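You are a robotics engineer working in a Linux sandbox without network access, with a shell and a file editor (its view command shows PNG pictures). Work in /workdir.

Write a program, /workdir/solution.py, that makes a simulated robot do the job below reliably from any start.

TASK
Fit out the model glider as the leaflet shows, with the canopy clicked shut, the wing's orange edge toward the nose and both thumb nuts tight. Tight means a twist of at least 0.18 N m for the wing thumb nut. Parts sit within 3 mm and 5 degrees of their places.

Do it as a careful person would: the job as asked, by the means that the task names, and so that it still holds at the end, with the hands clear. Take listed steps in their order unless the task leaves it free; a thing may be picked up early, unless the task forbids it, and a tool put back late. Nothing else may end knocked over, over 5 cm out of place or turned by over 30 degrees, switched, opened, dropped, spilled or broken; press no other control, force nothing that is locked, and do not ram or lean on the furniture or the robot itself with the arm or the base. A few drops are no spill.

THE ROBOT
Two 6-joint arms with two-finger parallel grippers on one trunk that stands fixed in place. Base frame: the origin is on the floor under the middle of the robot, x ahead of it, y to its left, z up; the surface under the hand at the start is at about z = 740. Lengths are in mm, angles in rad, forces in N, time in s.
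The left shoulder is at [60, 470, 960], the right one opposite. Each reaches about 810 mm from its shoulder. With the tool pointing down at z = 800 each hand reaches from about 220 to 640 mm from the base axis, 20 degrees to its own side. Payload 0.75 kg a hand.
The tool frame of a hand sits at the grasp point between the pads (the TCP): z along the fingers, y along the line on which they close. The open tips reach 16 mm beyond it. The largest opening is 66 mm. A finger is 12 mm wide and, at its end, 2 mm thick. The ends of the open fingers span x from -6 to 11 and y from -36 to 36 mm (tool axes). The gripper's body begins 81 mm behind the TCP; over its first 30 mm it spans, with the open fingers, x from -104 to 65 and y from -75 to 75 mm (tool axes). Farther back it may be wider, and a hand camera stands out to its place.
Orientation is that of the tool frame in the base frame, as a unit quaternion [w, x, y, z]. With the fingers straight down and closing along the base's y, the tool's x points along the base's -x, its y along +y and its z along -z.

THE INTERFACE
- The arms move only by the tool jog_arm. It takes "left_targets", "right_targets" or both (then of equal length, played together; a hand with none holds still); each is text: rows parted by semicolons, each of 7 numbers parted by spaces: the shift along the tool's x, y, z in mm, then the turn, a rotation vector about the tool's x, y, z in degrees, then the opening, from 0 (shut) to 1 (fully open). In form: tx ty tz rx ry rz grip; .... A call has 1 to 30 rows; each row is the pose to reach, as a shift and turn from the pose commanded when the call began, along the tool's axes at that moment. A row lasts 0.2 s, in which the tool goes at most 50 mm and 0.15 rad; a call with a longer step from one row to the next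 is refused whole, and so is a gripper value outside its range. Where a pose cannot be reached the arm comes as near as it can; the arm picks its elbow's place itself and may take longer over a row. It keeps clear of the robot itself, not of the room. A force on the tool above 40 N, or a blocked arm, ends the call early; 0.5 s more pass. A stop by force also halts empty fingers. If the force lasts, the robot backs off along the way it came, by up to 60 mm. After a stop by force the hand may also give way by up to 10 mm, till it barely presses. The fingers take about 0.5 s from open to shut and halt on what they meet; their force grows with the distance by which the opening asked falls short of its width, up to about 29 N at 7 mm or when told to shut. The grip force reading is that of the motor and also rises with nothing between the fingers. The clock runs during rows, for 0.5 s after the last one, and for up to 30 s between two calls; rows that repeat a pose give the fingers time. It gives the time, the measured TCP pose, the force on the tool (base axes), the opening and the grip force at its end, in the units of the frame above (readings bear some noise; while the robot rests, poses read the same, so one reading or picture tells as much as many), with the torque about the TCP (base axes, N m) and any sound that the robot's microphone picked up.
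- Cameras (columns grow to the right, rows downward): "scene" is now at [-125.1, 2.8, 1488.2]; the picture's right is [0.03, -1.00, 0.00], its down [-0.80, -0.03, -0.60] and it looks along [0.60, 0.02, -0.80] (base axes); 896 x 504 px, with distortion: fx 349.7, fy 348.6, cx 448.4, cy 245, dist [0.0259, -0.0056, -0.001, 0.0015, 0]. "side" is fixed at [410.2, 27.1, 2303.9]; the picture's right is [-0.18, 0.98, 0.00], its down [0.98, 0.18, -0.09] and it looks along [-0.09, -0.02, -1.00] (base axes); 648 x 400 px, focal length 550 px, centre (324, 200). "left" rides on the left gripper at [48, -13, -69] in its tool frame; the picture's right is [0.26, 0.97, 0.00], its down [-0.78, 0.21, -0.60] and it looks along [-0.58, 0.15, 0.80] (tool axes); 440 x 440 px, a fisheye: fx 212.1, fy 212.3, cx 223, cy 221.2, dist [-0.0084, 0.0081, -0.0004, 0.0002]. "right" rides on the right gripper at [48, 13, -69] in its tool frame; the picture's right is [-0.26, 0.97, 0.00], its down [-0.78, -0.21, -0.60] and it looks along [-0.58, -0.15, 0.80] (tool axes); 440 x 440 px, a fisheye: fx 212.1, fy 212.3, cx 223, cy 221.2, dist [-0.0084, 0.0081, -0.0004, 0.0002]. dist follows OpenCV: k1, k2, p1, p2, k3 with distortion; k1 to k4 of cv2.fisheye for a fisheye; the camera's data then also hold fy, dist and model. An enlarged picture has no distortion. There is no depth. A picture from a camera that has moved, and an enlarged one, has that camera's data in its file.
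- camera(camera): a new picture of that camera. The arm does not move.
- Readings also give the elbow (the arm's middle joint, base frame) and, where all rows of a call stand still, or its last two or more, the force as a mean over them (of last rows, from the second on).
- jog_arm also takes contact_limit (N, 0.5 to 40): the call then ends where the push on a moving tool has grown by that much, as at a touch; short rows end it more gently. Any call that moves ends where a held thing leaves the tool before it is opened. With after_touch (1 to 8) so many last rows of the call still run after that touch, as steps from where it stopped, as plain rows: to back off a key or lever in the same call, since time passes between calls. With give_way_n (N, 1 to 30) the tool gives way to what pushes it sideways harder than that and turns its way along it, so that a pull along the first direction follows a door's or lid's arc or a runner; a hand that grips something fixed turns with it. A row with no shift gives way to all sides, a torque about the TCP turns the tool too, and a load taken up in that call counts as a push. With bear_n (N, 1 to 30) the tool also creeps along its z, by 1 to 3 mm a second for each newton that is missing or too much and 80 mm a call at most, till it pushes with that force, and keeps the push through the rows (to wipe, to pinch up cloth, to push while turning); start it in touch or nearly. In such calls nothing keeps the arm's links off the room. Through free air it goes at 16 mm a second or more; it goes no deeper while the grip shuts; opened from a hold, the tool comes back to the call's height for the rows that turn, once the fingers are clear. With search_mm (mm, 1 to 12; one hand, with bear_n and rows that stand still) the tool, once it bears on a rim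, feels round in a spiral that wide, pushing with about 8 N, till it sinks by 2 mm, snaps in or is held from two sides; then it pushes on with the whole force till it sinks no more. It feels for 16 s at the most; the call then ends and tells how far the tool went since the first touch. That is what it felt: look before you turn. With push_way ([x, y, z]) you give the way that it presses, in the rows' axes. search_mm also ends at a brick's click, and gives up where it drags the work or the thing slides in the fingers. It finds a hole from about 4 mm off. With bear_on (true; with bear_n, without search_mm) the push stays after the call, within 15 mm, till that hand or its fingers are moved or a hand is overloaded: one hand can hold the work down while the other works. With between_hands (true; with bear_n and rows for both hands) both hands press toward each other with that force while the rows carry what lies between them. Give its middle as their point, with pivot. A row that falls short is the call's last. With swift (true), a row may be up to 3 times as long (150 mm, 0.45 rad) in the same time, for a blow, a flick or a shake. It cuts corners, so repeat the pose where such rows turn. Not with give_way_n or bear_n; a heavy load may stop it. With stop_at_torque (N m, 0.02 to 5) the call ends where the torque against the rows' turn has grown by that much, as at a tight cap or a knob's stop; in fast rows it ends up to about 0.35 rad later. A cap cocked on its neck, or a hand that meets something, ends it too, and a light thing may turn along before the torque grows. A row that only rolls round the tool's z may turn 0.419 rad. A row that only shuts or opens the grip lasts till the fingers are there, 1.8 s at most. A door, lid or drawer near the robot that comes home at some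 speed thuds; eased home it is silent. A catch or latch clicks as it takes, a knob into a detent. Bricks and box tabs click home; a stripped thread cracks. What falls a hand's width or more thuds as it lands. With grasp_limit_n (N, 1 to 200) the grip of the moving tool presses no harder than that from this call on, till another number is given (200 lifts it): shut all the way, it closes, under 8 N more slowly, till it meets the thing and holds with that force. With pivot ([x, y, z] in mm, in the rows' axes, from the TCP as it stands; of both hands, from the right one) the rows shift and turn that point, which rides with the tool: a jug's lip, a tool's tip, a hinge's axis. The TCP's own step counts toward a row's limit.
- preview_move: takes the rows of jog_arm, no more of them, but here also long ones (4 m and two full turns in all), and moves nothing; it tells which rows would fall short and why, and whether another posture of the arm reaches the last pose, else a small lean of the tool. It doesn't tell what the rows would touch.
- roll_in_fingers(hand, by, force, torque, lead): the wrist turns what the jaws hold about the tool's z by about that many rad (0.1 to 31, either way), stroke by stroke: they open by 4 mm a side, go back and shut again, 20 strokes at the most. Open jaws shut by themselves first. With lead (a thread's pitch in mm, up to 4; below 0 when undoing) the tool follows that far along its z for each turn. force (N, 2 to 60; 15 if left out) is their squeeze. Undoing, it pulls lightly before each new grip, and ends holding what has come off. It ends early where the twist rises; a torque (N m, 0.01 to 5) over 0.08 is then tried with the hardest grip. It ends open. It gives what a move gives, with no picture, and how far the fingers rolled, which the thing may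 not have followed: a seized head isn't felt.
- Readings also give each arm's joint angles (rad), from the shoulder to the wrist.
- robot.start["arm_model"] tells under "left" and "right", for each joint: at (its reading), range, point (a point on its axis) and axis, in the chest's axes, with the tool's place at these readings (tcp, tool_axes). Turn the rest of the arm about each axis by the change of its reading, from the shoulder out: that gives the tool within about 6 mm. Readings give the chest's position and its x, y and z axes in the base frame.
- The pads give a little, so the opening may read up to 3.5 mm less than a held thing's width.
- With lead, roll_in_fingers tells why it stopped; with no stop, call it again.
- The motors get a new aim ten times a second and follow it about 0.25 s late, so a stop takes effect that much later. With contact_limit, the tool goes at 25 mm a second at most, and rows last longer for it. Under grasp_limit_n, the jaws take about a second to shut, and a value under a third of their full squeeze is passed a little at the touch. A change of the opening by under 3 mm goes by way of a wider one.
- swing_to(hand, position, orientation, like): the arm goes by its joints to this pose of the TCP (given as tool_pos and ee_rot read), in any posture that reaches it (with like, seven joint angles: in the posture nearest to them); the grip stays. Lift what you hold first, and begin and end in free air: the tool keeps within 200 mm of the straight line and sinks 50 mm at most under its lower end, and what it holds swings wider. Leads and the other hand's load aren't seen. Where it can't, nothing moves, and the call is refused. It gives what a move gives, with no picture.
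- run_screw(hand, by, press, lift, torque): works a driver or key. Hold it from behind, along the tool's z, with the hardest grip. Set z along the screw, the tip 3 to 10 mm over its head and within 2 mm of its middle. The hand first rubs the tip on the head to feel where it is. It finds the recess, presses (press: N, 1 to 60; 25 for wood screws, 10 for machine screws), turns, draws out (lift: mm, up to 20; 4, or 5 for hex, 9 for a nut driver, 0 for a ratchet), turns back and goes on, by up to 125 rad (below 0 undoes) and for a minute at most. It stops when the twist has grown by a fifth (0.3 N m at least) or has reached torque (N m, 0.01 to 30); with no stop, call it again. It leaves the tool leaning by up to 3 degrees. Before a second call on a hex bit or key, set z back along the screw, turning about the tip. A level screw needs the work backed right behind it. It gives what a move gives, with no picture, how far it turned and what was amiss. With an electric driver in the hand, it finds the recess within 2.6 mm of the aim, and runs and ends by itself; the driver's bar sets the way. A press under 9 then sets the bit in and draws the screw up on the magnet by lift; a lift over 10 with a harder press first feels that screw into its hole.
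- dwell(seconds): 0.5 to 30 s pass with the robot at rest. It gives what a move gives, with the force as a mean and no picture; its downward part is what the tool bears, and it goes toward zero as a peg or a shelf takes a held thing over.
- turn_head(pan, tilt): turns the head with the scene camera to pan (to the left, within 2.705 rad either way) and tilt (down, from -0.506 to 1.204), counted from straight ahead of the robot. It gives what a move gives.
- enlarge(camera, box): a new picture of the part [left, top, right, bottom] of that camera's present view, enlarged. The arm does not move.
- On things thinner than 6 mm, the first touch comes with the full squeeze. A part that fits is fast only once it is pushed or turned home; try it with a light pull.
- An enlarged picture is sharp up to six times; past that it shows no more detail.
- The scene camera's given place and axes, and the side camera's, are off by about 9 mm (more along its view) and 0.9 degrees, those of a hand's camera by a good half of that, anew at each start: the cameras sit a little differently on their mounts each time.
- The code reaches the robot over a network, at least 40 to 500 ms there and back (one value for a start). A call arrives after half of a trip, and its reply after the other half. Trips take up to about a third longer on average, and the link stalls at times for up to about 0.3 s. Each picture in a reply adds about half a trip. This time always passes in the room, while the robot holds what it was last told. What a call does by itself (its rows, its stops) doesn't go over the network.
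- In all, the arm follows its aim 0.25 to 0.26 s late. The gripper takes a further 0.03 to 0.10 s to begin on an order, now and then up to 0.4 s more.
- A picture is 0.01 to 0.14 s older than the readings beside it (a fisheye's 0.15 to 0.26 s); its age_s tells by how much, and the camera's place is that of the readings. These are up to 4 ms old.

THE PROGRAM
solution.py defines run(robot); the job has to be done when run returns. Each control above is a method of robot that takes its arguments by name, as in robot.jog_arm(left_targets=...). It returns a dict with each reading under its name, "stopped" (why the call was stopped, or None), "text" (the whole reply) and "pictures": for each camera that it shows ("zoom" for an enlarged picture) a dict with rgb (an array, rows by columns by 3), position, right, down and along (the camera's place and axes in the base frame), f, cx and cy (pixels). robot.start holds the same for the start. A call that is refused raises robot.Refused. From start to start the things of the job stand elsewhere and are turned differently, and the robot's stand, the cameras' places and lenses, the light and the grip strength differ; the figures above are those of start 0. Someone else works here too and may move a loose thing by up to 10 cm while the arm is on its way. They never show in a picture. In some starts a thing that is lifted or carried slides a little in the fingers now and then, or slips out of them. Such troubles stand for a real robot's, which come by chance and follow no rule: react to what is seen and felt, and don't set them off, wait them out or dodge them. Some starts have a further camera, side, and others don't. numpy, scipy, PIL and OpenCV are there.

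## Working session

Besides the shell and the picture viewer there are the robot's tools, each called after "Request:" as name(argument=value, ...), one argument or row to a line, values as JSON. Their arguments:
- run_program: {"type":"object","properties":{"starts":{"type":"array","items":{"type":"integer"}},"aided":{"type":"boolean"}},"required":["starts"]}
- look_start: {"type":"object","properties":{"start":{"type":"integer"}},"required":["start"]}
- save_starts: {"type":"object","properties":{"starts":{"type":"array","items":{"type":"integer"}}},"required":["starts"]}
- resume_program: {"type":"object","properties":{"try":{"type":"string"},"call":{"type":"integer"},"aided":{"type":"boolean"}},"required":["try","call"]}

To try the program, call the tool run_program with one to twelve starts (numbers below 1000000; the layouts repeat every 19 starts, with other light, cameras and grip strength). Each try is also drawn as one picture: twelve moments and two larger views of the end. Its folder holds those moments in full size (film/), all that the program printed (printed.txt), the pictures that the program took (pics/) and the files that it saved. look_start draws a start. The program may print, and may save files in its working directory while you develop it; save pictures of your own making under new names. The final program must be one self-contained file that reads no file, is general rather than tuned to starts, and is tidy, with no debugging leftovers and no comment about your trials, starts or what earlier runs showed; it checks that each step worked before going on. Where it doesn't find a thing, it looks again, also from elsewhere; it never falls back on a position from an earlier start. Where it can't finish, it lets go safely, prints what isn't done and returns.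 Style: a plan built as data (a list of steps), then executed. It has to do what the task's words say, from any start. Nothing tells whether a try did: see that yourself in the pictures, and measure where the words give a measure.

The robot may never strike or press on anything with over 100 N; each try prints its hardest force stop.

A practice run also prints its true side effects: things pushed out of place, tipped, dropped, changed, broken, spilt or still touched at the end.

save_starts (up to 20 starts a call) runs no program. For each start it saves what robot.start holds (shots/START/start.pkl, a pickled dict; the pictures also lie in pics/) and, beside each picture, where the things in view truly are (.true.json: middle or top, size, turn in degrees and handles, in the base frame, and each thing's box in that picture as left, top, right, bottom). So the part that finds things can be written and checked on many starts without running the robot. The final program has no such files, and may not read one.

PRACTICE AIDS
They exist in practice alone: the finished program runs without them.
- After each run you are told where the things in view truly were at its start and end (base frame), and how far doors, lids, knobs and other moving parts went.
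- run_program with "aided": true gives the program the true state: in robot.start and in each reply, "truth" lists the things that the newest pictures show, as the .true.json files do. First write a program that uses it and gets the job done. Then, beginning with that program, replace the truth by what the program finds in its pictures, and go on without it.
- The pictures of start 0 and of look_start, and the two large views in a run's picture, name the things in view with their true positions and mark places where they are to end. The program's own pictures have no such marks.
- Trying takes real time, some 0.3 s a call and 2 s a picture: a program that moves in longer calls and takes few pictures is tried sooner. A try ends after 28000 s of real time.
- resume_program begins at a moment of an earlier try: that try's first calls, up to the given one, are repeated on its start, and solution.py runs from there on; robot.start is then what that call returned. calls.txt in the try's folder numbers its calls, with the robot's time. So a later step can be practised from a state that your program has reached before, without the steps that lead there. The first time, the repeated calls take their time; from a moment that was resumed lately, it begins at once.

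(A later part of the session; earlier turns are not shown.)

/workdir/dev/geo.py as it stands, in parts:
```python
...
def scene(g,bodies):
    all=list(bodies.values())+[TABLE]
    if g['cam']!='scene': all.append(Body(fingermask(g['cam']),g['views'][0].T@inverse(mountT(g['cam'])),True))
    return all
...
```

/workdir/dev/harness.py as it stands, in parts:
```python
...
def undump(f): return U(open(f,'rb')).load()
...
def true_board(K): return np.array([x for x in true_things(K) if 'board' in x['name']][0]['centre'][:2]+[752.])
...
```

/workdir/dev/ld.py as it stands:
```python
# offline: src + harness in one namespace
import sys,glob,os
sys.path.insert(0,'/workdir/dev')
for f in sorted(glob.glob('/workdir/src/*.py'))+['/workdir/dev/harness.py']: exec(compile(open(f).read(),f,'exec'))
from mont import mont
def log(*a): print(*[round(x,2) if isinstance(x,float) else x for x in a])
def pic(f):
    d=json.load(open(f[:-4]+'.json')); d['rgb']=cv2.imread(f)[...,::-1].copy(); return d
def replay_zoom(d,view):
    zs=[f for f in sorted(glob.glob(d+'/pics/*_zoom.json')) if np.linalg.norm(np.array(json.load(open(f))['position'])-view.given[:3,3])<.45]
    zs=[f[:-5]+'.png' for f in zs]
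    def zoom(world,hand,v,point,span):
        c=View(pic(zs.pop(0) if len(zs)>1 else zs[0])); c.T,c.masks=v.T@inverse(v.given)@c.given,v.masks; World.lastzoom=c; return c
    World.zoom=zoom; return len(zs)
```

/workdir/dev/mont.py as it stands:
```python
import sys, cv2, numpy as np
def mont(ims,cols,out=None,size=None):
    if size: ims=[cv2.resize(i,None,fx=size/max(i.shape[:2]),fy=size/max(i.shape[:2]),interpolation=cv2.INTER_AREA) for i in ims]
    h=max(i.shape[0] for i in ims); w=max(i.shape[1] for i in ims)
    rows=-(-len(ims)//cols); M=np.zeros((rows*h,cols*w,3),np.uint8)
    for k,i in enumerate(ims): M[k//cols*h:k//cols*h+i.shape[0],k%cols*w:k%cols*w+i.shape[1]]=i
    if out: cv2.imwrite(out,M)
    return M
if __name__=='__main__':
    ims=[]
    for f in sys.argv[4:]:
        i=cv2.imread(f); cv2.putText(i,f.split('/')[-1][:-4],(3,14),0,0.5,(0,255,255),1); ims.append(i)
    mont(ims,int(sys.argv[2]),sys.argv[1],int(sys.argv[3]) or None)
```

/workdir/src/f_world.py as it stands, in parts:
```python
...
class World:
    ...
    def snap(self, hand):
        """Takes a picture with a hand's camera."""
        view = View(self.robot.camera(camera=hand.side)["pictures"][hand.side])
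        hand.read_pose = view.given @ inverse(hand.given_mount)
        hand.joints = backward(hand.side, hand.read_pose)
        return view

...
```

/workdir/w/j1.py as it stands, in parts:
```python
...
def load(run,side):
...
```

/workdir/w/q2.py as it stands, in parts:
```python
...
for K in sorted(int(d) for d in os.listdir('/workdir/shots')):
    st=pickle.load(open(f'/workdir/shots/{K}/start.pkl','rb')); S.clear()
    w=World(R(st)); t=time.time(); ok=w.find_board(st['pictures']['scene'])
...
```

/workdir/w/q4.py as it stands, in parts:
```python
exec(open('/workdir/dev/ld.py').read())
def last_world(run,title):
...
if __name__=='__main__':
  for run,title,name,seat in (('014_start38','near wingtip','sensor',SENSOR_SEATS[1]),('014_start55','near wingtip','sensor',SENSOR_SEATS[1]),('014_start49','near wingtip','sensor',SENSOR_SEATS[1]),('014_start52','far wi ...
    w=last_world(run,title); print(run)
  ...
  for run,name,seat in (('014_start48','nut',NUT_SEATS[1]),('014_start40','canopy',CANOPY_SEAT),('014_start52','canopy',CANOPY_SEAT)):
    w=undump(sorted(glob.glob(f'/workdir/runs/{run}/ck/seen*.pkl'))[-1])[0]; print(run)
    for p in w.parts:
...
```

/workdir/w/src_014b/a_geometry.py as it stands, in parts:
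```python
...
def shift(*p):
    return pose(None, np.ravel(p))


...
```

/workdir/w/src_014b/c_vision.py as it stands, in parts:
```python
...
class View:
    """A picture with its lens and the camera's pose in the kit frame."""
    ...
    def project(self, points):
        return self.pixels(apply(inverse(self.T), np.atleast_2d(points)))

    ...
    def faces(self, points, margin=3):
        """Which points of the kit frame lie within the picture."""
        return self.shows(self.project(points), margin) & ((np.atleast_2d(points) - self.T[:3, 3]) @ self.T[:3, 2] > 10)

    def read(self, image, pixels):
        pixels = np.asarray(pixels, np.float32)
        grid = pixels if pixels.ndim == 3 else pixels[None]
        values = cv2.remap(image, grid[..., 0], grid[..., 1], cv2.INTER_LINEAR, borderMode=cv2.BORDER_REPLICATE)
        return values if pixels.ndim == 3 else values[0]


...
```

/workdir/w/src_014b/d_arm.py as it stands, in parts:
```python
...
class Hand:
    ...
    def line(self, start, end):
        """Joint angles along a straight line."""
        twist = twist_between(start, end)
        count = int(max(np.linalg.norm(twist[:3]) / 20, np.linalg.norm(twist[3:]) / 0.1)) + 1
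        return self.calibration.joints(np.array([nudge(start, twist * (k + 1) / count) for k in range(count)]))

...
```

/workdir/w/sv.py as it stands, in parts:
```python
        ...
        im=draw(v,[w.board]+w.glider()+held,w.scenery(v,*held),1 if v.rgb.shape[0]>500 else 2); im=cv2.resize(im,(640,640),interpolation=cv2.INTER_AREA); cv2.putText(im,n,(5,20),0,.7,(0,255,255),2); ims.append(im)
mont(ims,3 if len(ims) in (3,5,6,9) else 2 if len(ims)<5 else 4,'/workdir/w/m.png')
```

```bash
cd /workdir; python3 - <<'E'
import json,glob,numpy as np
for K in (0,5,12):
    th=json.load(open(glob.glob(f'/workdir/shots/{K}/pics/*scene.true.json')[0]))
    B=[x for x in th['things'] if 'board' in x['name']][0]['centre']
    print(K,[k for k in th])
    for t in th['things']: print('  ',t['name'],np.round(np.array(t.get('centre',t.get('top')))-[B[0],B[1],752]),t.get('size'),t.get('yaw'),t.get('tilt'))
E
```

```text
0 ['time_s', 'things']
   glider fuselage [10.  8. 49.] [376.0, 92.0, 99.0] -90.0 0
   nose ballast [-125.  413.   12.] [24.0, 26.0, 24.0] -4.0 0
   model battery [-90. 320.  12.] [40.0, 26.0, 24.0] -90.0 0
   flight logger [-138.  460.    0.] [28.0, 26.0, 24.0] -2.0 0
   glider wing [-100.    0.   14.] [56.0, 354.0, 9.0] 0.0 0
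   wingtip sensor [ 142. -482.   -4.] [17.0, 20.0, 36.0] -58.0 90
   wingtip sensor [ -57. -300.   18.] [17.0, 20.0, 36.0] 101.0 0
   tailplane [  40. -270.   14.] [46.0, 126.0, 8.0] -90.0 0
   tail fin [  75. -373.   37.] [52.0, 13.0, 75.0] -90.0 0
   glider nose [ 90. 348.  34.] [32.0, 32.0, 51.0] 89.0 90
   canopy [-23. 382.  16.] [114.0, 40.0, 32.0] 92.0 0
   wing thumb nut [ -67. -485.   -5.] [26.0, 26.0, 15.0] -116.0 0
   wing thumb nut [ 166. -343.   -5.] [26.0, 26.0, 15.0] 29.0 0
   glider kit board [ 0.  0. 19.] [860.0, 270.0, 62.0] -90.0 0
   glider leaflet [331.  15. 121.] [420.0, 193.0, 265.0] -92.0 0
5 ['time_s', 'things']
   glider fuselage [10.  8. 49.] [376.0, 92.0, 99.0] -90.0 0
   nose ballast [-22. 428.  12.] [24.0, 26.0, 24.0] 12.0 0
   model battery [ 99. 445.   7.] [40.0, 26.0, 24.0] 130.0 21
   flight logger [-83. 354.  12.] [28.0, 26.0, 24.0] -112.0 0
   glider wing [-100.    0.   14.] [56.0, 354.0, 9.0] 0.0 0
   wingtip sensor [-132. -243.   18.] [17.0, 20.0, 36.0] 145.0 0
   wingtip sensor [ 162. -328.    6.] [17.0, 20.0, 36.0] 156.0 0
   tailplane [  40. -270.   14.] [46.0, 126.0, 8.0] -90.0 0
   tail fin [  75. -373.   37.] [52.0, 13.0, 75.0] -90.0 0
   glider nose [ 90. 348.  33.] [32.0, 32.0, 51.0] 88.0 90
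   canopy [ -5. 320.  16.] [114.0, 40.0, 32.0] -90.0 0
   wing thumb nut [ -58. -458.   -5.] [26.0, 26.0, 15.0] -138.0 0
   wing thumb nut [ 127. -145.    7.] [26.0, 26.0, 15.0] -106.0 0
   glider kit board [ 0.  0. 19.] [860.0, 270.0, 62.0] -90.0 0
12 ['time_s', 'things']
   glider fuselage [10.  8. 49.] [376.0, 92.0, 99.0] -90.0 0
   nose ballast [-17. 472.   0.] [24.0, 26.0, 24.0] 135.0 0
   model battery [-152.  344.    6.] [40.0, 26.0, 24.0] 4.0 22
   flight logger [-90. 245.  12.] [28.0, 26.0, 24.0] -90.0 0
   glider wing [-100.    0.   14.] [56.0, 354.0, 9.0] 0.0 0
   wingtip sensor [  56. -206.   18.] [17.0, 20.0, 36.0] 159.0 0
   wingtip sensor [  92. -170.   18.] [17.0, 20.0, 36.0] -64.0 0
   tailplane [  40. -270.   14.] [46.0, 126.0, 8.0] -90.0 0
   tail fin [  75. -373.   37.] [52.0, 13.0, 75.0] -90.0 0
   glider nose [ 90. 348.  34.] [32.0, 32.0, 51.0] 88.0 90
   canopy [ -5. 320.  16.] [114.0, 40.0, 32.0] -90.0 0
   wing thumb nut [-101. -460.   -5.] [26.0, 26.0, 15.0] -134.0 0
   wing thumb nut [ -54. -462.   -5.] [26.0, 26.0, 15.0] 101.0 0
   glider kit board [ 0.  0. 19.] [860.0, 270.0, 62.0] -90.0 0
   glider leaflet [336.  -1. 121.] [420.0, 193.0, 265.0] -96.0 0
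   folded blue t-shirt [ 397. -354.   27.] [215.0, 244.0, 21.0] 91.0 0
```

```bash
cd /workdir; cat > w/q5.py <<'E'
exec(open('/workdir/dev/ld.py').read())
class R:
    def __init__(s,st): s.start=st
ims=[]
for K in (0,3,9,12,14,16):
    st=pickle.load(open(f'/workdir/shots/{K}/start.pkl','rb'))
    if 'side' not in st['pictures']: print(K,'no side'); continue
    v=View(st['pictures']['side']); v.T=shift(-true_board(K))@v.given
    g=np.mgrid[650:-350:-2,900:-900:-2].transpose(1,2,0)
    px=v.project(np.c_[g.reshape(-1,2),np.full(g.size//2,-12)]).reshape(g.shape)
    im=v.read(v.rgb[...,::-1].copy(),px)
    for x in range(-300,650,100): cv2.line(im,(0,(650-x)//2),(12,(650-x)//2),(0,255,255)); cv2.putText(im,str(x),(14,(650-x)//2+4),0,.4,(0,255,255))
    for y in range(-800,900,200): cv2.line(im,((900-y)//2,0),((900-y)//2,12),(0,255,255)); cv2.putText(im,str(y),((900-y)//2-10,24),0,.4,(0,255,255))
    ims.append(im)
mont(ims,2,'/workdir/w/m.png')
E
python3 w/q5.py
```

```text
(no output)
```

View /workdir/w/m.png

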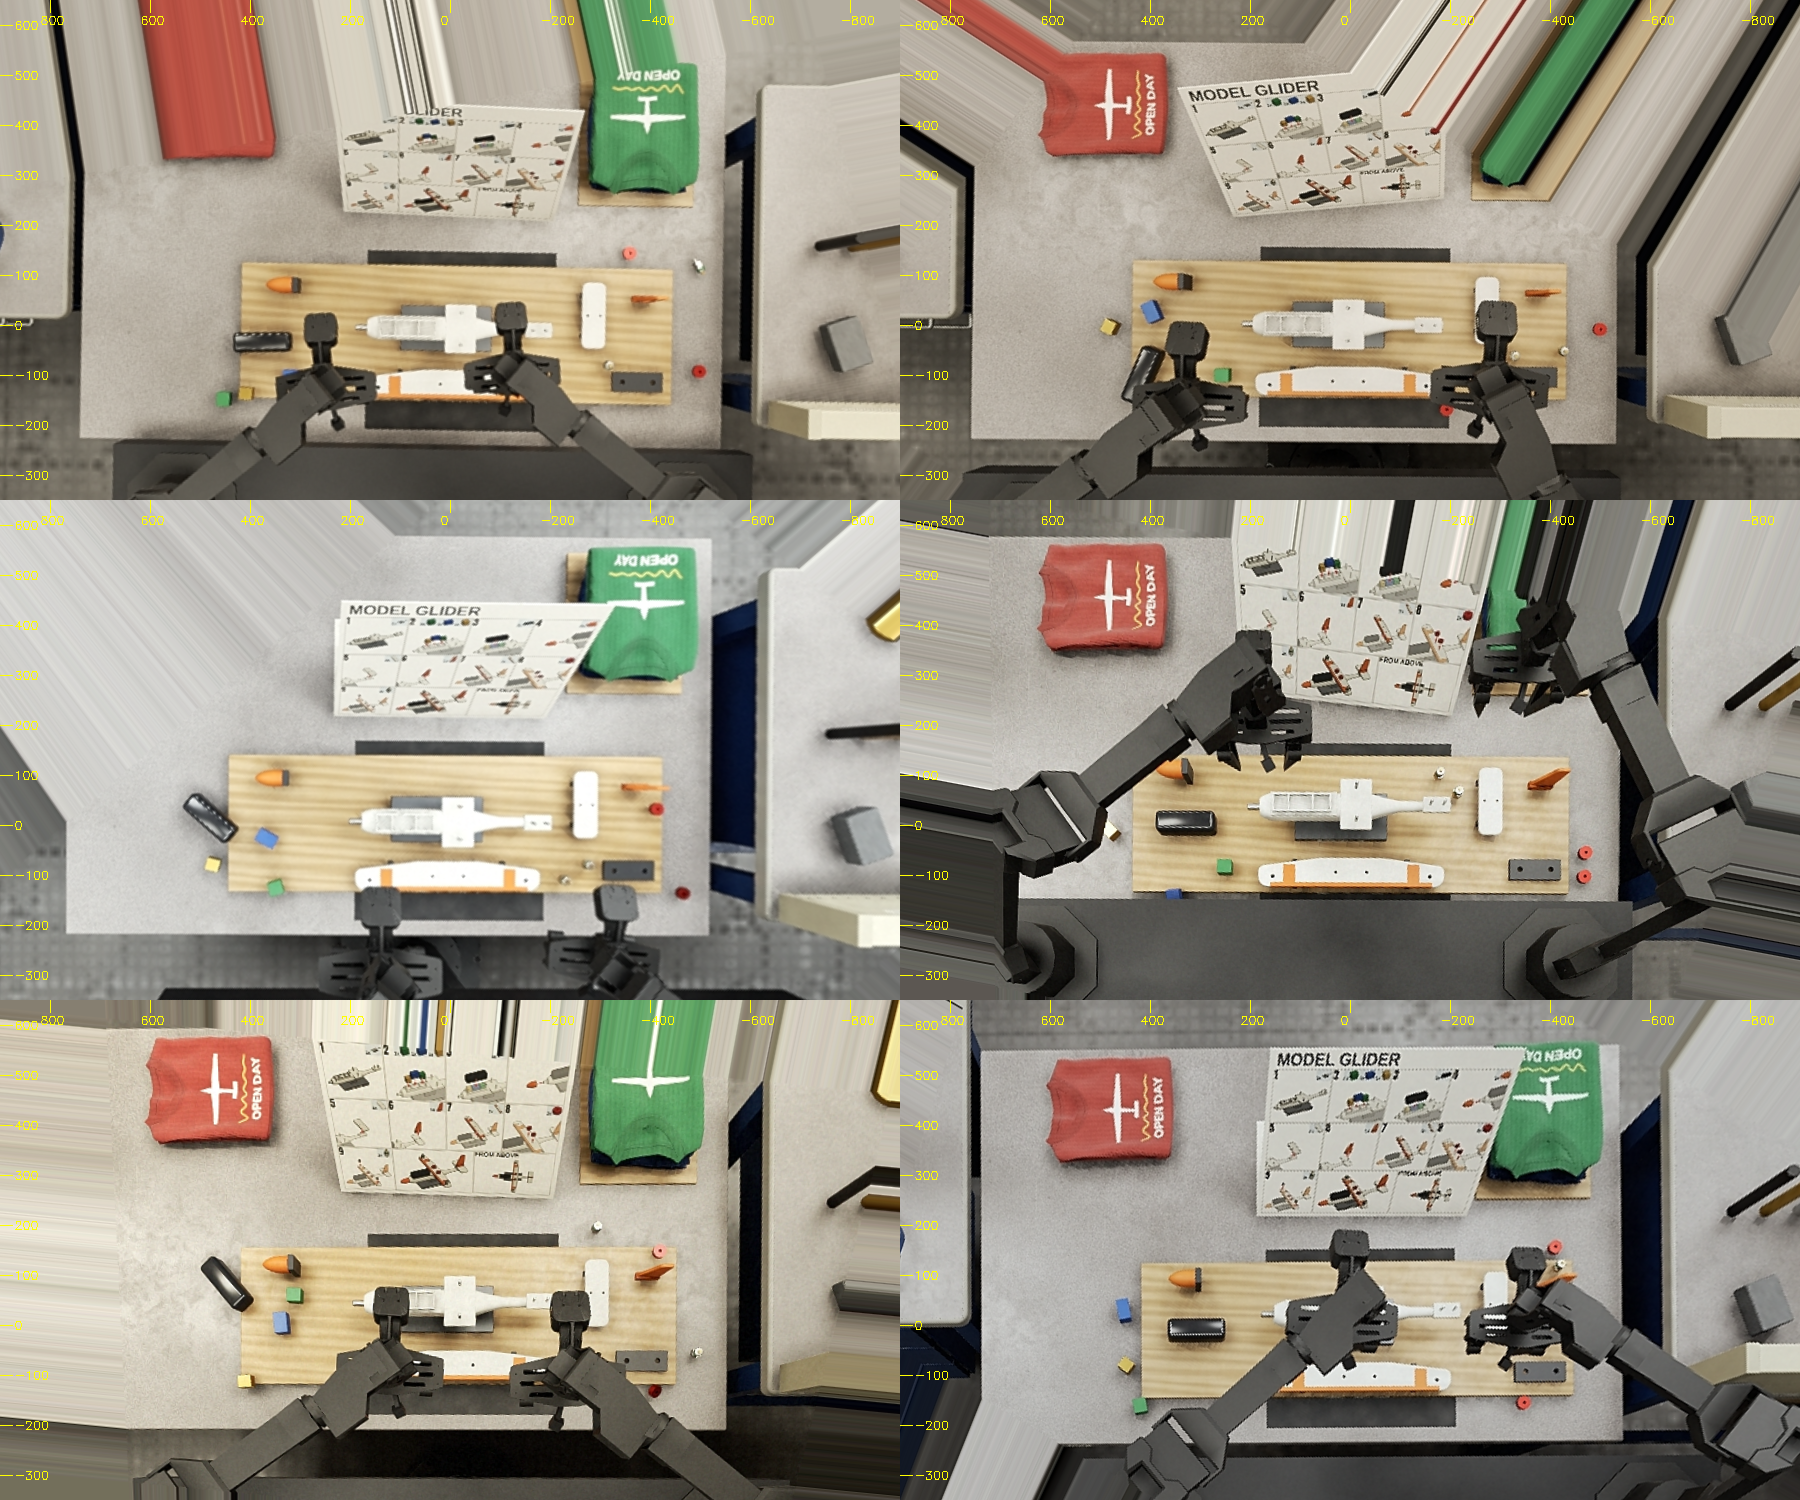

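```bash
cd /workdir; python3 - <<'E'
import json,glob,numpy as np
seen={}
for K in list(range(19))+list(range(100,139)):
  for f in glob.glob(f'/workdir/shots/{K}/pics/*.true.json'):
    th=json.load(open(f))['things']
    B=[x for x in json.load(open(glob.glob(f'/workdir/shots/{K}/pics/*scene.true.json')[0]))['things'] if 'board' in x['name']][0]['centre']
    for t in th:
        if any(w in t['name'] for w in ('nut','sensor','wing','nose','battery','logger','tail','canopy','fuselage','kit board')): continue
        seen.setdefault(t['name'],{})[K%19]=(np.round(np.array(t.get('centre',t.get('top')))-[B[0],B[1],752]).astype(int).tolist(),t.get('size'),t.get('yaw'))
for n,v in seen.items():
    print(n,len(v)); 
    for k in sorted(v)[:19 if 'leaf' in n else 2]: print('   ',k,v[k])
E
cat > w/q6.py <<'E'
exec(open('/workdir/dev/ld.py').read())
ims=[]
for run in ('014_start38','014_start49','014_start55'):
  c=0
  for f in sorted(glob.glob(f'/workdir/runs/{run}/ck/seen*.pkl')):
    if int(f[-8:-4])>45 and int(f[-8:-4])<670: continue
    w,side,v,z=undump(f)
    if side=='right' and v.T[1,3]<-340 and c<2:
        P=np.array([(x,-555,100) for x in range(-150,450,10)])
        if v.faces(P).sum()<20: continue
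        im=cv2.resize(v.rgb[...,::-1],None,fx=1.5,fy=1.5,interpolation=cv2.INTER_CUBIC)
        for (y,zz),col in (((-545,112),(0,255,255)),((-560,100),(255,0,255)),((-535,-12),(0,255,0))):
            P=np.array([(x,y,zz) for x in range(-150,450,6)],float)
            for u in v.project(P[v.faces(P)]): cv2.circle(im,tuple(((u+.5)*1.5).astype(int)),1,col,-1)
        cv2.putText(im,str(v.T[:3,3].round()),(5,20),0,.6,(0,255,255),2); ims.append(im); c+=1
mont(ims,3,'/workdir/w/m.png')
E
python3 w/q6.py
```

```text
glider leaflet 12
    0 ([331, 15, 121], [420.0, 193.0, 265.0], -92.0)
    2 ([318, 1, 121], [420.0, 193.0, 265.0], -87.0)
    4 ([328, -9, 121], [420.0, 193.0, 265.0], -91.0)
    6 ([328, 0, 121], [420.0, 193.0, 265.0], -84.0)
    7 ([318, 50, 121], [420.0, 193.0, 265.0], -89.0)
    10 ([343, -10, 121], [420.0, 193.0, 265.0], -90.0)
    11 ([309, 9, 121], [420.0, 193.0, 265.0], -90.0)
    12 ([336, -1, 121], [420.0, 193.0, 265.0], -96.0)
    13 ([335, 15, 121], [420.0, 193.0, 265.0], -89.0)
    15 ([331, 69, 121], [420.0, 193.0, 265.0], -90.0)
    17 ([331, 20, 121], [420.0, 193.0, 265.0], -94.0)
    18 ([319, -12, 121], [420.0, 193.0, 265.0], -91.0)
folded blue t-shirt 2
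    2 ([391, -355, 27], [215.0, 244.0, 21.0], 91.0)
    12 ([397, -354, 27], [215.0, 244.0, 21.0], 91.0)
green t-shirt 1
    12 ([415, -354, 49], None, None)
test rod 2
    3 ([175, -665, 178], [22.0, 22.0, 140.0], 95.0)
    13 ([175, -665, 178], [22.0, 22.0, 140.0], 95.0)
```

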